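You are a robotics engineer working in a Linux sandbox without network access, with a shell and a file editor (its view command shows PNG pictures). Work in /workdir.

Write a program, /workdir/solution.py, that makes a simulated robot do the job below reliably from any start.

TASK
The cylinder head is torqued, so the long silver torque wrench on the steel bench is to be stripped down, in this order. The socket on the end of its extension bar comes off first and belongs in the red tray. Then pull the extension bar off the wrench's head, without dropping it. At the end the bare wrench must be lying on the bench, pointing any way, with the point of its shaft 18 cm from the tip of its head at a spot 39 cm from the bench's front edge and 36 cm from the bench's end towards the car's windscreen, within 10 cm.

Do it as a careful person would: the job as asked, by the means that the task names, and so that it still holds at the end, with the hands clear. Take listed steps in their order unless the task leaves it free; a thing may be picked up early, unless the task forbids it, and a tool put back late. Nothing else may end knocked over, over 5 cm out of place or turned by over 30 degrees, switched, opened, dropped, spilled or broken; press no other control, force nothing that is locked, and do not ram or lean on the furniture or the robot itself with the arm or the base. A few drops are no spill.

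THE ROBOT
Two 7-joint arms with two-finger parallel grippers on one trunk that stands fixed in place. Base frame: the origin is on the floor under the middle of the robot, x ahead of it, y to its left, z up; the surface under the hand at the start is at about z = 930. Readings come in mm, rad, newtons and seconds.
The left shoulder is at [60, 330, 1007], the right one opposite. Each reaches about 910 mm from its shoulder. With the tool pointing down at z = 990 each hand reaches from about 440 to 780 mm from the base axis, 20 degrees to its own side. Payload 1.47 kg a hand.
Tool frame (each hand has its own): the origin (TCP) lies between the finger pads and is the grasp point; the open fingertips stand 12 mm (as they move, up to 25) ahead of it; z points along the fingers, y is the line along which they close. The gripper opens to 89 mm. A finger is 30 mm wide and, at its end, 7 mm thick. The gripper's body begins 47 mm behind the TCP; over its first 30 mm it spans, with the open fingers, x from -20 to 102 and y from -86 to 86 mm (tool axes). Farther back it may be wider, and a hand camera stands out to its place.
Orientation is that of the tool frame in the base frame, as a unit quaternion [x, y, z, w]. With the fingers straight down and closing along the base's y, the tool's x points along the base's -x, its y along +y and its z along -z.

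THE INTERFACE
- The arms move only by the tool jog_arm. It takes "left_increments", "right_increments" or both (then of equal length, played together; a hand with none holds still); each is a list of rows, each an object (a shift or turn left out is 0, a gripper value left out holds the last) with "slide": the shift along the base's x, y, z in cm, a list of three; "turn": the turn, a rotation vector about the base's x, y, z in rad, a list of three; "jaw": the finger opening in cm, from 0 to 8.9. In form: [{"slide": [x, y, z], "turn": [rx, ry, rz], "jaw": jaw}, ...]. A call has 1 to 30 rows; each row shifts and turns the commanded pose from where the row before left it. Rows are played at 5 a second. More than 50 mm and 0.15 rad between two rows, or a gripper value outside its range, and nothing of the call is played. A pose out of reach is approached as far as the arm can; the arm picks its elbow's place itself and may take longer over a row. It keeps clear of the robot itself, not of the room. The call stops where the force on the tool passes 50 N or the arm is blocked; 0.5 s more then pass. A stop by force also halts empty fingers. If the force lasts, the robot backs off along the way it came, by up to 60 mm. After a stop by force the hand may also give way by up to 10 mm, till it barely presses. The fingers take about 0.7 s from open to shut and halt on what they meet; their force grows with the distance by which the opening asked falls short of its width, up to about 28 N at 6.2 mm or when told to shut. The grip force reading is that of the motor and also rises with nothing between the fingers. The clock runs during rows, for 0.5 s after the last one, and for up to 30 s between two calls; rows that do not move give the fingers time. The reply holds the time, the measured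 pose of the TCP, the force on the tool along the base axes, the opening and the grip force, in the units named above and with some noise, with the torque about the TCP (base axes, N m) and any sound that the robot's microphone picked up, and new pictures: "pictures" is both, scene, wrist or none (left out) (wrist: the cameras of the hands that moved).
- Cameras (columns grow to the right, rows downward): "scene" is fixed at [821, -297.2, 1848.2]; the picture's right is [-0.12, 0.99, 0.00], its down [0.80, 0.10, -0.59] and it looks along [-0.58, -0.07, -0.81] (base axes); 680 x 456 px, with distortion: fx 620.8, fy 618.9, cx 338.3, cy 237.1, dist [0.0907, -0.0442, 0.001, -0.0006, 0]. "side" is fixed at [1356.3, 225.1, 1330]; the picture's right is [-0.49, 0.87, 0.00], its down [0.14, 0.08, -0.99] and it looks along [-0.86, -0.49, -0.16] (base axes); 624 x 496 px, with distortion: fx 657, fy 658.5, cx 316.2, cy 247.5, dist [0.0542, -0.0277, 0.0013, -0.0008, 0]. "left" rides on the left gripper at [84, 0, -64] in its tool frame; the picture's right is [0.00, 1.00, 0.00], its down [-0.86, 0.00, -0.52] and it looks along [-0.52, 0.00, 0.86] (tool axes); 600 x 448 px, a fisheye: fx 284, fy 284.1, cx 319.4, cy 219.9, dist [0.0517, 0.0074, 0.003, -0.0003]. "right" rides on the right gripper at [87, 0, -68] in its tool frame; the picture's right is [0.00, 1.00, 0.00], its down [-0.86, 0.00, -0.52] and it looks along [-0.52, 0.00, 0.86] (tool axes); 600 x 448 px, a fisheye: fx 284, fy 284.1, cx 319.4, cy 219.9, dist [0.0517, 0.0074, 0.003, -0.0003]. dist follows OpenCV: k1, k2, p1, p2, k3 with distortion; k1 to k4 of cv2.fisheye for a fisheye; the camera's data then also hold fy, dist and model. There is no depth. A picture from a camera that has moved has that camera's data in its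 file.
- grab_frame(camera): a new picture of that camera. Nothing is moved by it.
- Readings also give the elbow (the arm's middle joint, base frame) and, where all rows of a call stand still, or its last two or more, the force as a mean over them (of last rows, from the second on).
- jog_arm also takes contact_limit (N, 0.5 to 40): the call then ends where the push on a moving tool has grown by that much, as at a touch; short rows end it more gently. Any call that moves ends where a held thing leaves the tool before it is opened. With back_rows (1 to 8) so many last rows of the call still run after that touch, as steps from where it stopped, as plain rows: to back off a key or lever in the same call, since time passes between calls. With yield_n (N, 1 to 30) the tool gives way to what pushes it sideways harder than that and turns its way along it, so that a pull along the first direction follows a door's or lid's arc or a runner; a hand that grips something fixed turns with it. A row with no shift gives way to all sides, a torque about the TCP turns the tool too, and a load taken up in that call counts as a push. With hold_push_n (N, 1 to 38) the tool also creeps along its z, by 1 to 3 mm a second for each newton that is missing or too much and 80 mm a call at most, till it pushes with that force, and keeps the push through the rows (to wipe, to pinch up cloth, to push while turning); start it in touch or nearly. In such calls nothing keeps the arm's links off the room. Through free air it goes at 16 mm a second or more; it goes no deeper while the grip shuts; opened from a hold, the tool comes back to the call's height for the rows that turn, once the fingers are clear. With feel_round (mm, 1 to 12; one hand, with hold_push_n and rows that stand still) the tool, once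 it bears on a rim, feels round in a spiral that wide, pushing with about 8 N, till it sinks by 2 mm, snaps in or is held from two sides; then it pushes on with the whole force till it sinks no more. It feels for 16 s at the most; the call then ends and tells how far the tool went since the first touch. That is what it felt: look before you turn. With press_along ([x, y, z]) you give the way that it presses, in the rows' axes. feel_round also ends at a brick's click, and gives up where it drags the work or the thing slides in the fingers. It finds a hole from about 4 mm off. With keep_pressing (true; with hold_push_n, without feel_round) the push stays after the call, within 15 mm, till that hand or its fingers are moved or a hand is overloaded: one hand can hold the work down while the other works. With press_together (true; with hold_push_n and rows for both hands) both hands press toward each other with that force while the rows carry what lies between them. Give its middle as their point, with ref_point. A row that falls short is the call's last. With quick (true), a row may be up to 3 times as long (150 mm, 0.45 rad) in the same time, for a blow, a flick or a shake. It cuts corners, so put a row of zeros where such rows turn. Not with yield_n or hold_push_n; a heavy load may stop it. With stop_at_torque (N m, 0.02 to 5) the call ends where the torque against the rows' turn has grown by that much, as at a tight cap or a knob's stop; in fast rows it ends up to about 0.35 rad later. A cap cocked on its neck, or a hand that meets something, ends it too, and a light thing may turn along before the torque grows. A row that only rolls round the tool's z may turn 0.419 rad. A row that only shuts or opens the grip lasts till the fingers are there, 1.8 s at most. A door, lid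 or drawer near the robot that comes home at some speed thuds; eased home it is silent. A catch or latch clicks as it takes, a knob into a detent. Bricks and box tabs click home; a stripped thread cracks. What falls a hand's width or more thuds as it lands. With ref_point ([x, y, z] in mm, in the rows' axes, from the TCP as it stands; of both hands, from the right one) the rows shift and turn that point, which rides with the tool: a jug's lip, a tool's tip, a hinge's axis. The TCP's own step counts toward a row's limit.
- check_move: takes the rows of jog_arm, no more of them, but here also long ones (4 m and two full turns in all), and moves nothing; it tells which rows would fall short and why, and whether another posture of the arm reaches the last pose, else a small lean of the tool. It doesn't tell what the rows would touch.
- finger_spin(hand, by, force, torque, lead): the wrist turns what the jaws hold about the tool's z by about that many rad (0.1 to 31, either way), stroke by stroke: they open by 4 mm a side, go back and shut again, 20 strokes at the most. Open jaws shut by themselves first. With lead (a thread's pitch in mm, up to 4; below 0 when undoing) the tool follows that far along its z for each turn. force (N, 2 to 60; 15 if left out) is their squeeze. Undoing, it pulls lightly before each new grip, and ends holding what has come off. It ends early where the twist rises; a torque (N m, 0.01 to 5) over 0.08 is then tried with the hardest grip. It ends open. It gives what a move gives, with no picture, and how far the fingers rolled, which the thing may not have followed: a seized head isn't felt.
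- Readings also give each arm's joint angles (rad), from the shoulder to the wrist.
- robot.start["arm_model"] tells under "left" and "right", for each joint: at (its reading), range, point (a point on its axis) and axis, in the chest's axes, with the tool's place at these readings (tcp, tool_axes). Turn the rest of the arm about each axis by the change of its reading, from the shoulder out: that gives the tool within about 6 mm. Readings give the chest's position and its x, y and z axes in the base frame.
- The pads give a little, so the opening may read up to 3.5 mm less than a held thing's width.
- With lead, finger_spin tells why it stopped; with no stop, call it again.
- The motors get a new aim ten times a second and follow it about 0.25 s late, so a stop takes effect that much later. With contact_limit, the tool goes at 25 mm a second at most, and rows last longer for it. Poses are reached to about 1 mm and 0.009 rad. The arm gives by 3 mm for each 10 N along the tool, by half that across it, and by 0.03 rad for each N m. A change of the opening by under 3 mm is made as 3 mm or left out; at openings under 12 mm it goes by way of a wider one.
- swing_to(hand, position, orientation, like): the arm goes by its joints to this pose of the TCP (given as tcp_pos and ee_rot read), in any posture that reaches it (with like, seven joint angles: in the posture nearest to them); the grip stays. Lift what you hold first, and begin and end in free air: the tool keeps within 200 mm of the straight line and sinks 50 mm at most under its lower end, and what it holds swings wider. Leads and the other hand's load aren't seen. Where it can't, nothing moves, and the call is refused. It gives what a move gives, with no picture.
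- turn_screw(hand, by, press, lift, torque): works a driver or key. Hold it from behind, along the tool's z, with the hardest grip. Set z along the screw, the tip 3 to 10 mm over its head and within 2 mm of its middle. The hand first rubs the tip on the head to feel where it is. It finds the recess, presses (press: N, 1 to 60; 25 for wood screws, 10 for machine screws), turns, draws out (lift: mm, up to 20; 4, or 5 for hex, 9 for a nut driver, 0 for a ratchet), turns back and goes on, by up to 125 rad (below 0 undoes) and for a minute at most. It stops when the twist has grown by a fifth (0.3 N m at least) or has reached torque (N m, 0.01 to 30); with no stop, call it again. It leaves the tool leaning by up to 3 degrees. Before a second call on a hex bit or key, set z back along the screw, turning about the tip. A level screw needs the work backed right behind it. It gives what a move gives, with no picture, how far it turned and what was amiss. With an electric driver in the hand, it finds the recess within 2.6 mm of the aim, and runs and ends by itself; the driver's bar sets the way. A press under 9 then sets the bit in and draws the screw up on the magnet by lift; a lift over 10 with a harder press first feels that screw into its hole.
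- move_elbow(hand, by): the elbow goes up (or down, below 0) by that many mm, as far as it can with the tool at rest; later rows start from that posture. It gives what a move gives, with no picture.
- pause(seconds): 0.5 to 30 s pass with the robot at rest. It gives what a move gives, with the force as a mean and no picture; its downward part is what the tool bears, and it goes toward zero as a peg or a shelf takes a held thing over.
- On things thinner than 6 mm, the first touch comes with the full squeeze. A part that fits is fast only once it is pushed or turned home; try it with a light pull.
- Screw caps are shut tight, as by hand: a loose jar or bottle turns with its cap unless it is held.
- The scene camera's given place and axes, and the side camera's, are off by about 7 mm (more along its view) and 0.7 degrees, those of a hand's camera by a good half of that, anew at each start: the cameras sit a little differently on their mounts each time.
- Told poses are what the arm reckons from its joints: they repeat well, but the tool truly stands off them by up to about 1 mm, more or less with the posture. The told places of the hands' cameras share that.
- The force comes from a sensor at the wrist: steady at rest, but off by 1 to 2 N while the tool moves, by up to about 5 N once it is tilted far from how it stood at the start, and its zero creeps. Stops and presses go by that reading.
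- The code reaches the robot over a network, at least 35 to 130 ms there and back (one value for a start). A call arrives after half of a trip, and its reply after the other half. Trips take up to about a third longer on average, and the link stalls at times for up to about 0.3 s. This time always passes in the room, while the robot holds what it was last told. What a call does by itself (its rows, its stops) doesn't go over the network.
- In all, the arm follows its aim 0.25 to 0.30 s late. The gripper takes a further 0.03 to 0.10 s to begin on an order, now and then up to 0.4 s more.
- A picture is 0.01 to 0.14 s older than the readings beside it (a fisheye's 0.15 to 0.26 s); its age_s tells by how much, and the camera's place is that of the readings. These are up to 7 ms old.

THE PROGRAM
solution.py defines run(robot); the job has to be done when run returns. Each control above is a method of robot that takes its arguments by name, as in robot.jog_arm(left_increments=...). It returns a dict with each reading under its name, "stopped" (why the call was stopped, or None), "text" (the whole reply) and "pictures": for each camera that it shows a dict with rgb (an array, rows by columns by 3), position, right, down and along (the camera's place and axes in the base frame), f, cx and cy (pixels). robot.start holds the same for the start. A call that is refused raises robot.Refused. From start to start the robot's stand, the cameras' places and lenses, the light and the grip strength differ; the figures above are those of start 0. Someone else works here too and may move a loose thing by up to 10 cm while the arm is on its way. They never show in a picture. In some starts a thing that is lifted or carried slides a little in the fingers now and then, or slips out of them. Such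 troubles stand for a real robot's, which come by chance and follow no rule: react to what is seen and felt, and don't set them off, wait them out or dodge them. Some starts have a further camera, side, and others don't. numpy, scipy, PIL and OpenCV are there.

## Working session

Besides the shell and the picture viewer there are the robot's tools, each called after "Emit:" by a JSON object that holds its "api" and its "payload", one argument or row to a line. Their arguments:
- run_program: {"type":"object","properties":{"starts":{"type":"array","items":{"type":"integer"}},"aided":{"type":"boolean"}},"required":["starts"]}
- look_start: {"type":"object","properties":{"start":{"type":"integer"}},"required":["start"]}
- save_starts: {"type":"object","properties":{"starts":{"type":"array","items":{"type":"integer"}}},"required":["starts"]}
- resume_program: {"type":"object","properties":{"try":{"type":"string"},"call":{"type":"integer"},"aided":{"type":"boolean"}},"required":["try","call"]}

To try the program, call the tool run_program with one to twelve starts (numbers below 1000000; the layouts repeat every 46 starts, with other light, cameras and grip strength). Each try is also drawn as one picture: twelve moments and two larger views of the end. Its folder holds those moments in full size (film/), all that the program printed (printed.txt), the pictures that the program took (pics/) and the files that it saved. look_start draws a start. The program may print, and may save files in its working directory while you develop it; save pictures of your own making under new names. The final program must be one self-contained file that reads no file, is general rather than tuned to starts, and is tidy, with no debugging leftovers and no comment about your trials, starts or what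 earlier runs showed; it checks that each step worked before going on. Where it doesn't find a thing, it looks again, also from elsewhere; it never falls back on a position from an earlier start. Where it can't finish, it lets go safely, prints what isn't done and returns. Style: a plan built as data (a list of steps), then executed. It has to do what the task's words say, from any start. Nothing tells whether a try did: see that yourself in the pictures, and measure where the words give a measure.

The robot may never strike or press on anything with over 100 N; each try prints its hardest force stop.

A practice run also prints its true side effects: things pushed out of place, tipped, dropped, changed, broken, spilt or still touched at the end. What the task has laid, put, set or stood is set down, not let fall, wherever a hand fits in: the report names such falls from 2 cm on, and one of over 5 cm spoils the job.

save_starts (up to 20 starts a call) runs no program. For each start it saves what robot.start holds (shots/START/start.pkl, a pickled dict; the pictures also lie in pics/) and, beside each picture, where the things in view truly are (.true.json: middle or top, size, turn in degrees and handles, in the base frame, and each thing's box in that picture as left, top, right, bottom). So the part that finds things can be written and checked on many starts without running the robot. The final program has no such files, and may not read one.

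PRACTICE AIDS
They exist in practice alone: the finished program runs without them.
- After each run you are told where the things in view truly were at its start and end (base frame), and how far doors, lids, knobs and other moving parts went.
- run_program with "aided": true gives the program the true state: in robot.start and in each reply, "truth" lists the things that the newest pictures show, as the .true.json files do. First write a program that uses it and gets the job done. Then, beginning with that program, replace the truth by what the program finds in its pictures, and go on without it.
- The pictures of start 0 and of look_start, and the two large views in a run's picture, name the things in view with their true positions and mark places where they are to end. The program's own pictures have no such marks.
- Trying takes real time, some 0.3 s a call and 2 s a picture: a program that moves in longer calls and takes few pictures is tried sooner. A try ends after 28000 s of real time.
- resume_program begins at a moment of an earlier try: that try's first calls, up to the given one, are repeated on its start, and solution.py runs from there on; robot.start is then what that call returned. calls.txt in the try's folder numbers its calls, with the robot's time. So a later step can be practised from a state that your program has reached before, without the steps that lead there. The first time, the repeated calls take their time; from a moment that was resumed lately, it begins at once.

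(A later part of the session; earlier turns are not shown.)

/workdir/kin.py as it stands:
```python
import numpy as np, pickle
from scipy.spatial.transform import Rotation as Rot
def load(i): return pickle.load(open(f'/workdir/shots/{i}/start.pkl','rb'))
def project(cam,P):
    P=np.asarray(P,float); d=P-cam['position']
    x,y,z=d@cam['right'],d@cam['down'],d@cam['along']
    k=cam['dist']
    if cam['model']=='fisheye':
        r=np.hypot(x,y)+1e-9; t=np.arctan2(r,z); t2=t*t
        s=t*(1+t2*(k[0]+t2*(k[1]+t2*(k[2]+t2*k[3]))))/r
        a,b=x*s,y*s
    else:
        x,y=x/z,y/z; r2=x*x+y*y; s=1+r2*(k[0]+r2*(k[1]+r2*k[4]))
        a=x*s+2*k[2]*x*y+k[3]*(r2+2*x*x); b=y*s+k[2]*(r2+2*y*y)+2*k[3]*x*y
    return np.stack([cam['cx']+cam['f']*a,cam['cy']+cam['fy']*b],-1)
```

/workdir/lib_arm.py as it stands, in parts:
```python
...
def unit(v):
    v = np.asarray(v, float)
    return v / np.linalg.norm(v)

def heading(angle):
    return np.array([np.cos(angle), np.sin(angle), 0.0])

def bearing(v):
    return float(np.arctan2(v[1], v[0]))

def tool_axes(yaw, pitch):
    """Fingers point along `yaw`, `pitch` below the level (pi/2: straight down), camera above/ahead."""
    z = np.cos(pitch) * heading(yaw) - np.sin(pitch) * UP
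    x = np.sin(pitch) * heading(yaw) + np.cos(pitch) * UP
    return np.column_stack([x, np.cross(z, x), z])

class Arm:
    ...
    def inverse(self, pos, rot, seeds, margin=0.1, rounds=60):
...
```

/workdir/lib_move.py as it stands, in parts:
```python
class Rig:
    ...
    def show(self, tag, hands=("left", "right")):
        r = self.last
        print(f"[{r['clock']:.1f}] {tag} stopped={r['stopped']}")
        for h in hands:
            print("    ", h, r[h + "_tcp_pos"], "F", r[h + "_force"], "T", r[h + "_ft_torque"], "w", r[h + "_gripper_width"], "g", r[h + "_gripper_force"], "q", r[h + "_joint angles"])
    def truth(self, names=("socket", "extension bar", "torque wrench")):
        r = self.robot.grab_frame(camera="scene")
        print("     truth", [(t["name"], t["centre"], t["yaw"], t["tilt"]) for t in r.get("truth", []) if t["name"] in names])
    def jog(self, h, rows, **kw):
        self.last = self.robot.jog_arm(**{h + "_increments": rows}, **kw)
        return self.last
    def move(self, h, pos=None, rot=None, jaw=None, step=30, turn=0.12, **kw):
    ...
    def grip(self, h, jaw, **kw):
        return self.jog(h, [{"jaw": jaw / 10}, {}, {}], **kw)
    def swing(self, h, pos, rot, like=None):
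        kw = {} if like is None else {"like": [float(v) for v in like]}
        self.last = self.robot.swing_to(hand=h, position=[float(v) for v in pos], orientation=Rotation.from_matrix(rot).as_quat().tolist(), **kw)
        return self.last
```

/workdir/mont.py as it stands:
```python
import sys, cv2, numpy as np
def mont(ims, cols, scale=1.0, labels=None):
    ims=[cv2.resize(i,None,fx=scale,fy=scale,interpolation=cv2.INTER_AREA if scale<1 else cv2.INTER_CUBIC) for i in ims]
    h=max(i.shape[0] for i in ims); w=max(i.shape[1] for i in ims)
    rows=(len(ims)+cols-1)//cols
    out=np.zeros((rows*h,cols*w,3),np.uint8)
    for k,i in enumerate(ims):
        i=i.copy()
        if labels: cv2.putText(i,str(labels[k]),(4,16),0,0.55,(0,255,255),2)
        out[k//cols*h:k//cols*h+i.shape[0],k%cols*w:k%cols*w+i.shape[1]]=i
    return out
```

```bash
cd /workdir
cat > lib_geo.py <<'E'
def hand_boxes(jaw):
    """The hand as boxes (low corner, high corner) in its tool frame, at this finger opening."""
    half = jaw / 2
    tip = 25 - 13 * (jaw / 89) ** 2
    knuckle = 52 + 0.39 * jaw
    return np.array([
        [[-15, half, -20], [15, half + 10, tip]], [[-15, -half - 10, -20], [15, -half, tip]],
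        [[-18, half, -47], [18, half + 26, -20]], [[-18, -half - 26, -47], [18, -half, -20]],
        [[-20, -knuckle, -80], [20, knuckle, -40]],
        [[-24, -54, -70], [24, 54, -47]], [[-38, -54, -150], [38, 54, -70]],
        [[-42, -42, -275], [42, 42, -150]],
        [[36, -15, -120], [104, 15, -50]], [[-72, -22, -118], [-36, 22, -70]]], float)

def skin(boxes, pitch=14):
    out = []
    for low, high in boxes:
        grid = np.stack(np.meshgrid(*[np.linspace(a, b, int(np.ceil((b - a) / pitch)) + 1) for a, b in zip(low, high)]), -1).reshape(-1, 3)
        out.append(grid[((grid == low) | (grid == high)).sum(1) >= 2])
    return np.vstack(out)

def gap_to_boxes(points, boxes):
    over = np.maximum(boxes[:, 0] - points[:, None], points[:, None] - boxes[:, 1])
    return float((np.linalg.norm(np.maximum(over, 0), axis=2) + np.minimum(over.max(2), 0)).min())

def hand_gap(a, b):
    gaps = []
    for (p, R, j), (p2, R2, j2) in ((a, b), (b, a)):
        gaps.append(gap_to_boxes((p + skin(hand_boxes(j)) @ R.T - p2) @ R2, hand_boxes(j2)))
    return min(gaps)
E
cat lib_arm.py lib_geo.py > t_lib.py; python3 - <<'E'
from kin import *
from t_lib import *
np.set_printoptions(precision=2,suppress=True,linewidth=150)
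rng=np.random.default_rng(0)
for i,H,P,bar,dy in [(0,'left','right',(425,-427),-25),(1,'right','left',(356,496),-10),(2,'left','right',(602,49),-35)]:
    s=load(i); A=Arm(s,H); B=Arm(s,P)
    pos=np.array([*bar,1015.]); yaw=bearing(pos-A.shoulder)+np.radians(dy)
    for pitch in (5,10):
        RH=tool_axes(yaw,np.radians(pitch)); pH=pos-8*heading(yaw)
        res=[]
        for spin in range(0,360,30):
          for lean in (0,10,20,30):
            for ld in ((0,) if lean==0 else (0,)):
                # spin: direction of camera relative to holder's yaw ; lean about closing axis, away from holder
                R0=tool_axes(yaw+np.radians(spin),np.pi/2)
                sg=1 if np.cos(np.radians(spin))>=0 else -1
                RP=tool_axes(yaw+np.radians(spin),np.pi/2+sg*np.radians(lean))
                top=np.array([*bar,1102.])
                gp=hand_gap((pH,RH,17),(top,RP,45))
                if gp<3: continue
                seeds=np.tile(B.rest,(12,1)); seeds[:,6]=np.linspace(-2.8,2.8,12); seeds[:,2]=rng.normal(0,.7,12)
                q,ok=B.inverse(top,RP,seeds); q2,ok2=B.inverse(top-70*RP[:,2],RP,q)
                res.append((spin,lean,round(gp),int((ok&ok2).sum())))
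        print(i,pitch,res)
E
```

```text
0 5 [(0, 0, 32, 11), (0, 10, 34, 12), (0, 20, 31, 11), (0, 30, 29, 12), (30, 0, 17, 10), (30, 10, 20, 11), (30, 20, 17, 10), (30, 30, 15, 12), (60, 20, 4, 10), (60, 30, 8, 12), (120, 20, 4, 8), (120, 30, 8, 9), (150, 0, 17, 8), (150, 10, 20, 9), (150, 20, 17, 8), (150, 30, 15, 9), (180, 0, 24, 7), (180, 10, 34, 8), (180, 20, 31, 6), (180, 30, 29, 7), (210, 0, 17, 12), (210, 10, 20, 12), (210, 20, 17, 12), (210, 30, 15, 6), (240, 20, 4, 11), (240, 30, 8, 4), (300, 20, 4, 10), (300, 30, 8, 9), (330, 0, 17, 10), (330, 10, 20, 9), (330, 20, 17, 10), (330, 30, 15, 10)]
0 10 [(0, 0, 22, 12), (0, 10, 26, 11), (0, 20, 25, 11), (0, 30, 23, 11), (30, 0, 8, 11), (30, 10, 12, 10), (30, 20, 11, 12), (30, 30, 8, 10), (150, 0, 8, 9), (150, 10, 12, 8), (150, 20, 11, 8), (150, 30, 8, 9), (180, 0, 14, 7), (180, 10, 26, 6), (180, 20, 25, 6), (180, 30, 23, 7), (210, 0, 8, 12), (210, 10, 12, 12), (210, 20, 11, 12), (210, 30, 8, 8), (330, 0, 8, 11), (330, 10, 12, 9), (330, 20, 11, 10), (330, 30, 8, 9)]
1 5 [(0, 0, 32, 8), (0, 10, 34, 8), (0, 20, 31, 8), (0, 30, 29, 8), (30, 0, 17, 7), (30, 10, 20, 8), (30, 20, 17, 8), (30, 30, 15, 7), (60, 20, 4, 7), (60, 30, 8, 12), (120, 20, 4, 12), (120, 30, 8, 11), (150, 0, 17, 8), (150, 10, 20, 9), (150, 20, 17, 8), (150, 30, 15, 7), (180, 0, 24, 12), (180, 10, 34, 12), (180, 20, 31, 10), (180, 30, 29, 11), (210, 0, 17, 11), (210, 10, 20, 11), (210, 20, 17, 10), (210, 30, 15, 12), (240, 20, 4, 11), (240, 30, 8, 9), (300, 20, 4, 10), (300, 30, 8, 10), (330, 0, 17, 9), (330, 10, 20, 10), (330, 20, 17, 9), (330, 30, 15, 9)]
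1 10 [(0, 0, 22, 9), (0, 10, 26, 8), (0, 20, 25, 8), (0, 30, 23, 8), (30, 0, 8, 6), (30, 10, 12, 7), (30, 20, 11, 6), (30, 30, 8, 7), (150, 0, 8, 9), (150, 10, 12, 8), (150, 20, 11, 8), (150, 30, 8, 9), (180, 0, 14, 12), (180, 10, 26, 12), (180, 20, 25, 10), (180, 30, 23, 10), (210, 0, 8, 11), (210, 10, 12, 11), (210, 20, 11, 11), (210, 30, 8, 10), (330, 0, 8, 9), (330, 10, 12, 9), (330, 20, 11, 9), (330, 30, 8, 9)]
2 5 [(0, 0, 32, 0), (0, 10, 34, 0), (0, 20, 31, 0), (0, 30, 29, 0), (30, 0, 17, 0), (30, 10, 20, 0), (30, 20, 17, 0), (30, 30, 15, 0), (60, 20, 4, 0), (60, 30, 8, 0), (120, 20, 4, 11), (120, 30, 8, 11), (150, 0, 17, 0), (150, 10, 20, 0), (150, 20, 17, 11), (150, 30, 15, 11), (180, 0, 24, 0), (180, 10, 34, 0), (180, 20, 31, 0), (180, 30, 29, 0), (210, 0, 17, 0), (210, 10, 20, 0), (210, 20, 17, 0), (210, 30, 15, 0), (240, 20, 4, 0), (240, 30, 8, 0), (300, 20, 4, 7), (300, 30, 8, 7), (330, 0, 17, 0), (330, 10, 20, 0), (330, 20, 17, 8), (330, 30, 15, 7)]
2 10 [(0, 0, 22, 0), (0, 10, 26, 0), (0, 20, 25, 0), (0, 30, 23, 0), (30, 0, 8, 0), (30, 10, 12, 0), (30, 20, 11, 0), (30, 30, 8, 0), (150, 0, 8, 0), (150, 10, 12, 0), (150, 20, 11, 11), (150, 30, 8, 12), (180, 0, 14, 0), (180, 10, 26, 0), (180, 20, 25, 0), (180, 30, 23, 0), (210, 0, 8, 0), (210, 10, 12, 0), (210, 20, 11, 0), (210, 30, 8, 0), (330, 0, 8, 0), (330, 10, 12, 0), (330, 20, 11, 7), (330, 30, 8, 7)]
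```

```bash
cd /workdir; cat > exp1.py <<'E'
def best_q(g, h, pos, R):
    A = g.arms[h]; rng = np.random.default_rng(0)
    now = np.array(g.last[h + "_joint angles"])
    seeds = np.tile(now, (40, 1)); seeds[:, 6] = rng.uniform(-2.8, 2.8, 40); seeds[:, 2] = rng.normal(0, .5, 40); seeds[:, 4] = rng.normal(0, 1, 40)
    q, ok = A.inverse(pos, R, seeds); q = q[ok]
    cost = np.abs(q[:, 2]) + 0.3 * np.abs(q[:, 4]) + 3 * np.maximum(np.abs(q[:, 6]) - 2.2, 0)
    return q[np.argmin(cost)]

def run(robot):
    np.set_printoptions(precision=2, suppress=True, linewidth=150)
    g = Rig(robot)
    T = {t["name"]: t for t in robot.start["truth"]}
    S = np.array(T["socket"]["centre"]); W = np.array(T["torque wrench"]["centre"]); tray = np.array(T["red tray"]["centre"])
    u = unit((W - S) * [1, 1, 0])
    H, P = "left", "right"
    yaw = np.radians(-62)
    RH = tool_axes(yaw, np.radians(7))
    grasp = np.array([S[0], S[1], 1018.]) - 8 * heading(yaw)
    pre = grasp - 70 * heading(yaw)
    high = pre + [0, 0, 150]
    q, ok = g.arms[H].inverse(high, RH, [[0, 0.3, 0.5, 2, 1.3, 0.6, -1.8]])
    g.swing(H, high, RH, q[0])
    g.move(H, pre, RH, pictures="wrist")
    g.move(H, grasp, RH, jaw=50, step=15)
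    g.grip(H, 0); g.show("grip", [H])
    RP = tool_axes(yaw + np.radians(150), np.radians(65))
    top = np.array([S[0], S[1], 1100.])
    pre = top - 60 * RP[:, 2]
    g.swing(P, pre, RP, best_q(g, P, pre, RP)); g.show("swing", [P])
    g.move(P, pre, RP, jaw=45, pictures="wrist")
    g.move(P, top, RP, step=15, pictures="both"); g.show("at")
    g.grip(P, 0); g.show("grip"); g.truth()
    for k in range(12):
        g.jog(P, [{"slide": [0, 0, 0.2]}, {}, {}]); r = g.last
        print("pull", r[P + "_tcp_pos"], r[P + "_force"], r[H + "_tcp_pos"], r[H + "_force"], r[P + "_gripper_width"], r["stopped"], [l for l in r["text"].split("\n") if "ound" in l])
    g.truth()
    g.move(P, top + [0, 0, 40], pictures="both")
    RT = tool_axes(np.radians(50), np.radians(65))
    g.move(P, [tray[0], tray[1], 1100], RT); g.show("over", [P])
    g.move(P, [tray[0], tray[1], 975], RT, pictures="both")
    g.move(P, [tray[0], tray[1], 950], step=5, contact_limit=4); g.show("down", [P]); print(g.last["text"][:200])
    g.grip(P, 45); g.truth()
    g.move(P, g.pos(P) + [0, 0, 100], pictures="wrist")
    RW = tool_axes(bearing(u), np.pi / 2)
    hold = S * [1, 1, 0] + 130 * u + [0, 0, 955]
    g.move(P, hold + [0, 0, 90], RW); g.show("over", [P])
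    g.move(P, hold, RW, step=15, pictures="both"); g.show("at")
    g.grip(P, 0); g.show("grip"); g.truth()
    for k in range(14):
        g.jog(H, [{"slide": [0, 0, 0.3]}, {}, {}]); r = g.last
        print("pull", r[H + "_tcp_pos"], r[H + "_force"], r[P + "_tcp_pos"], r[P + "_force"], r[H + "_gripper_width"], r["stopped"], [l for l in r["text"].split("\n") if "ound" in l])
        if k % 3 == 2: g.truth()
    g.move(H, g.pos(H) + [0, 0, 10], pictures="both")
E
cat lib_arm.py lib_move.py exp1.py > solution.py
```

```text
(no output)
```

Emit:
{"api": "run_program", "payload": {
  "starts": [2],
  "aided": true
}}

```text
start 2: the program ran to its end; ended at 68 s after 52 calls; force stops 0; side effects: torque wrench is still touched; extension is still touched; picture: runs/004_start2/film.png
truly, at the start (base frame, mm): extension bar middle [601.0, 49.0, 1024.0], turned -90.0 degrees; socket middle [602.0, 49.0, 1091.0], turned -90.0 degrees; red tray middle [465.0, -90.0, 941.0], turned -90.0 degrees; torque wrench middle [600.0, -105.0, 956.0], turned -90.0 degrees; steel bench middle top [750.0, -150.0, 930.0], turned -90.0 degrees; torque wrench grip middle [600.0, -346.0, 947.0], turned to 360.0 degrees (shut 0.0, open 2448.0)
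truly, at the end (base frame, mm): extension bar middle [601.0, 51.0, 1076.0], turned -90.0 degrees; socket middle [464.0, -90.0, 953.0], turned -128.0 degrees; red tray middle [466.0, -90.0, 941.0], turned -90.0 degrees; torque wrench middle [600.0, -103.0, 956.0], turned -90.0 degrees; steel bench middle top [750.0, -150.0, 930.0], turned -90.0 degrees; cam bearing cap middle [845.0, -90.0, 941.0], turned -94.0 degrees; cam bearing cap middle [834.0, -5.0, 941.0], turned -81.0 degrees; cam bearing cap middle [842.0, -175.0, 941.0], turned -73.0 degrees; torque wrench grip middle [599.0, -344.0, 947.0], turned to 360.1 degrees (shut 0.0, open 2448.0); cam bearing cap middle [843.0, 80.0, 941.0], turned -104.0 degrees; sanding block middle [710.0, 380.0, 941.0], turned -10.0 degrees
truly, parts that move: torque wrench grip turns from 0 (shut) to 2448 (open) degrees: 360 at the start, 360 to 360.1 on the way, 360.1 at the end
p stopped=None
     left [598.6, 57.1, 1017.4] F [1.0, -0.5, -1.5] T [-0.26, -0.02, -0.11] w 16.1 g 27.1 q [-0.204, 0.162, 0.445, 2.197, 2.004, 0.939, -2.464]
     right [600.6, -81.1, 955.6] F [0.3, -0.7, 2.2] T [0.19, -0.04, 0.39] w 21.3 g 27.9 q [0.314, 0.44, 0.148, 1.496, -0.068, 1.211, 2.051]
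     truth [('extension bar', [601.0, 51.0, 1024.0], -90.0, 1), ('socket', [464.0, -90.0, 953.0], -128.0, 0), ('torque wrench', [600.0, -103.0, 956.0], -90.0, 1)]
pull [598.6, 57.1, 1017.4] [1.8, -1.0, -10.5] [600.6, -81.1, 955.6] [-1.3, -0.9, 3.7] 16.1 None []
pull [598.9, 56.9, 1019.7] [2.8, -1.3, -14.7] [600.5, -81.0, 957.0] [-2.4, -1.5, 6.1] 16.1 None []
pull [598.6, 56.9, 1022.1] [3.5, -1.4, -16.3] [600.7, -80.7, 958.4] [-3.3, -1.4, 7.6] 16.1 None []
     truth [('extension bar', [601.0, 50.0, 1029.0], -90.0, 1), ('socket', [464.0, -90.0, 953.0], -128.0, 0), ('torque wrench', [601.0, -103.0, 959.0], -90.0, 1)]
pull [598.4, 56.9, 1023.9] [3.9, -1.4, -17.8] [600.6, -80.3, 959.9] [-4.0, -1.4, 9.2] 16.1 None []
pull [598.1, 57.2, 1025.6] [4.3, -1.6, -18.8] [600.4, -79.8, 960.9] [-4.5, -1.0, 10.7] 16.1 None []
pull [598.6, 57.0, 1027.9] [4.6, -1.8, -20.2] [600.8, -79.5, 962.5] [-4.7, -1.1, 12.3] 16.1 None []
     truth [('extension bar', [601.0, 51.0, 1034.0], -90.0, 2), ('socket', [464.0, -90.0, 953.0], -128.0, 0), ('torque wrench', [601.0, -102.0, 962.0], -90.0, 2)]
pull [598.0, 57.4, 1029.5] [5.0, -2.4, -21.0] [600.9, -79.3, 963.4] [-5.2, -1.0, 13.9] 16.4 None []
pull [597.9, 57.5, 1032.4] [5.3, -2.7, -22.8] [601.0, -78.4, 965.8] [-5.6, -0.4, 15.8] 16.4 None []
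pull [598.3, 57.0, 1034.3] [5.7, -2.6, -24.0] [601.1, -78.5, 966.8] [-6.0, -0.9, 17.3] 16.4 None []
     truth [('extension bar', [601.0, 50.0, 1041.0], -90.0, 3), ('socket', [464.0, -90.0, 953.0], -128.0, 0), ('torque wrench', [601.0, -101.0, 967.0], -90.0, 3)]
pull [598.2, 57.0, 1048.0] [0.5, -0.7, -3.1] [600.1, -81.2, 955.4] [-1.4, -0.7, 4.2] 16.1 None []
pull [598.1, 56.9, 1050.2] [0.6, -0.7, -3.1] [600.1, -81.2, 955.4] [-1.2, -0.7, 4.0] 16.1 None []
pull [598.0, 56.9, 1053.0] [0.7, -0.8, -3.1] [600.1, -81.2, 955.4] [-1.4, -0.6, 4.2] 16.1 None []
     truth [('extension bar', [601.0, 50.0, 1059.0], -90.0, 1), ('socket', [464.0, -90.0, 953.0], -128.0, 0), ('torque wrench', [600.0, -103.0, 956.0], -90.0, 1)]
pull [598.0, 57.1, 1055.6] [0.5, -0.8, -3.1] [600.1, -81.2, 955.4] [-1.4, -0.6, 4.1] 16.1 None []
pull [597.9, 56.9, 1059.6] [0.5, -0.7, -2.8] [600.1, -81.2, 955.4] [-1.3, -0.7, 4.0] 16.1 None []
```

```bash
cd /workdir; head -40 runs/004_start2/printed.txt | cut -c1-220; ls runs/004_start2 runs/004_start2/pics | tr '\n' ' '
```

```text
[8.0] grip stopped=None
     left [598.3, 55.9, 1018.1] F [0.8, -0.6, -0.3] T [-0.2, -0.01, -0.07] w 16.1 g 28.1 q [-0.202, 0.161, 0.447, 2.194, 2.0, 0.934, -2.461]
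[10.4] swing stopped=None
     right [601.4, 23.7, 1154.4] F [0.4, 0.1, 0.1] T [0.03, 0.06, 0.02] w 88.9 g 0.0 q [0.419, 0.515, 0.035, 0.911, 0.368, 1.504, -1.07]
[13.4] at stopped=None
     left [598.2, 55.8, 1018.1] F [0.7, -0.3, -1.0] T [-0.4, 0.01, -0.09] w 16.1 g 27.7 q [-0.202, 0.161, 0.447, 2.194, 2.0, 0.934, -2.459]
     right [601.1, 49.4, 1100.1] F [0.2, 0.2, 0.3] T [0.01, 0.04, 0.01] w 44.7 g 0.1 q [0.457, 0.496, 0.044, 1.1, 0.358, 1.333, -1.096]
[15.1] grip stopped=None
     left [598.1, 55.8, 1018.1] F [0.2, -0.6, -0.4] T [-0.18, -0.07, -0.06] w 16.1 g 28.0 q [-0.202, 0.161, 0.447, 2.196, 2.0, 0.935, -2.461]
     right [601.1, 49.3, 1099.7] F [0.3, 0.3, 0.8] T [-0.02, 0.13, 0.03] w 23.1 g 27.8 q [0.457, 0.496, 0.044, 1.098, 0.358, 1.335, -1.094]
     truth [('extension bar', [601.0, 49.0, 1024.0], -90.0, 1), ('socket', [601.0, 49.0, 1091.0], -90.0, 1), ('torque wrench', [600.0, -105.0, 956.0], -90.0, 1)]
pull [601.6, 49.3, 1099.7] [-0.4, -0.1, -4.4] [598.4, 55.8, 1018.1] [-0.4, -0.2, -1.1] 23.1 None []
pull [601.8, 49.4, 1099.9] [-0.7, -1.2, -9.9] [598.7, 55.9, 1018.1] [1.2, -0.2, -0.7] 23.1 None []
pull [601.9, 49.2, 1100.7] [-0.9, -1.9, -12.7] [598.9, 55.8, 1018.7] [1.6, 0.0, 1.7] 23.1 None []
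pull [601.9, 49.1, 1101.1] [-0.8, -2.0, -13.9] [599.0, 55.8, 1019.2] [1.4, 0.1, 2.7] 23.1 None []
pull [602.1, 49.1, 1102.2] [-0.8, -2.4, -15.7] [599.1, 56.1, 1020.2] [1.3, 0.3, 3.9] 23.1 None []
pull [602.3, 49.0, 1103.1] [-1.0, -2.6, -17.0] [599.6, 56.1, 1021.3] [1.6, 0.6, 5.5] 23.1 None []
pull [602.3, 49.0, 1103.9] [-0.9, -2.8, -18.6] [599.6, 56.2, 1022.0] [1.5, 1.0, 6.6] 23.1 None []
pull [602.3, 49.1, 1104.5] [-0.8, -2.6, -19.6] [599.9, 56.1, 1022.8] [1.5, 1.0, 7.6] 23.1 None []
pull [602.6, 49.0, 1105.2] [-0.4, -3.0, -20.6] [600.0, 56.2, 1023.7] [1.0, 1.3, 8.6] 23.1 None []
pull [602.7, 48.8, 1106.4] [-0.9, -2.8, -21.7] [600.2, 56.0, 1024.2] [1.6, 1.1, 9.4] 23.1 None []
pull [602.0, 49.4, 1122.0] [0.2, 0.2, -0.7] [598.6, 57.1, 1017.4] [1.3, 2.1, -2.0] 23.1 None []
pull [602.1, 49.2, 1123.8] [0.2, 0.3, -0.4] [598.6, 57.1, 1017.4] [1.4, 1.7, -1.3] 23.1 None []
     truth [('extension bar', [601.0, 51.0, 1024.0], -90.0, 1), ('socket', [602.0, 49.0, 1114.0], -90.0, 1), ('torque wrench', [601.0, -103.0, 956.0], -90.0, 1)]
[33.5] over stopped=None
     right [465.0, -90.8, 1100.1] F [-0.1, -0.2, -0.5] T [0.06, 0.02, -0.02] w 23.1 g 27.3 q [0.428, -0.339, 0.033, 2.147, 0.222, 0.939, -0.504]
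[36.9] down stopped=stopped in row 5 (right hand): the force on the tool changed by as much as was asked; the commanded pose now lies on the row's line, as far along as the tool got
     right [464.5, -89.6, 963.3] F [0.0, -0.2, 0.8] T [0.02, 0.07, 0.0] w 23.1 g 28.0 q [0.463, -0.229, 0.033, 2.442, 0.319, 0.545, -0.618]
clock: 36.9
left_tcp_pos: [598.5, 57.1, 1017.4]
left_ee_rot: [0.642, -0.384, 0.569, 0.342]
left_force: [1.0, 0.7, -1.7]
left_ft_torque: [-0.11, -0.07, -0.01]
left_gripper_width: 16.1
left_gripper_forc
     truth [('extension bar', [601.0, 51.0, 1024.0], -90.0, 1), ('socket', [464.0, -90.0, 953.0], -128.0, 0), ('torque wrench', [601.0, -103.0, 956.0], -90.0, 1)]
[45.2] over stopped=None
     right [599.1, -81.0, 1044.7] F [0.5, -0.1, 0.5] T [0.01, 0.06, 0.01] w 44.5 g 0.0 q [0.316, 0.428, 0.159, 1.258, -0.063, 1.457, 2.047]
[47.0] at stopped=None
     left [598.6, 57.1, 1017.4] F [0.9, 0.1, -1.7] T [-0.08, -0.02, -0.02] w 16.1 g 28.3 q [-0.204, 0.161, 0.445, 2.197, 2.004, 0.939, -2.464]
runs/004_start2: calls.txt film film.png pics printed.txt solution.py  runs/004_start2/pics: 000_left.json 000_left.png 000_right.json 000_right.png 000_scene.json 000_scene.png 000_side.json 000_side.png 002_left.json 002_left.png 007_right.json 007_right.png 009_right.json 009_right.png 009_scene.json 009_scene.png 011_scene.json 011_scene.png 027_scene.json 027_scene.png 028_right.json 028_right.png 028_scene.json 028_scene.png 030_right.json 030_right.png 030_scene.json 030_scene.png 033_scene.json 033_scene.png 034_right.json 034_right.png 037_right.json 037_right.png 037_scene.json 037_scene.png 039_scene.json 039_scene.png 043_scene.json 043_scene.png 047_scene.json 047_scene.png 051_scene.json 051_scene.png 055_scene.json 055_scene.png 058_left.json 058_left.png 058_scene.json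 058_scene.png 
```

View /workdir/runs/004_start2/film.png

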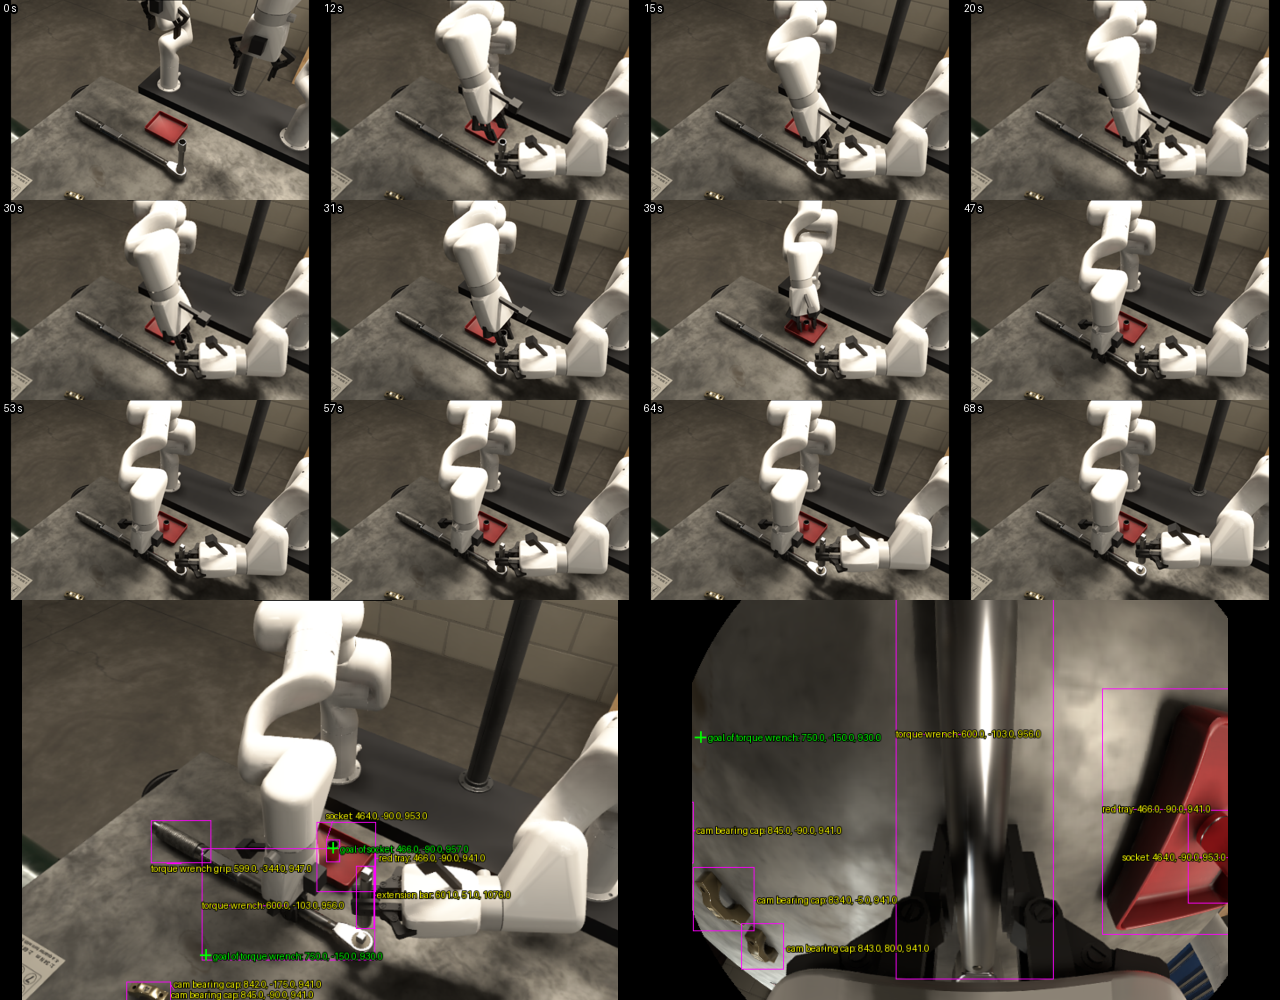

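```bash
cd /workdir
python3 -c "
from mont import *
n=['002_left','007_right','009_right','028_right','030_right','034_right','037_right','058_left','058_scene']
cv2.imwrite('m.png',mont([cv2.imread(f'runs/004_start2/pics/{k}.png') for k in n],3,0.9,n))
"
```

```text
(no output)
```

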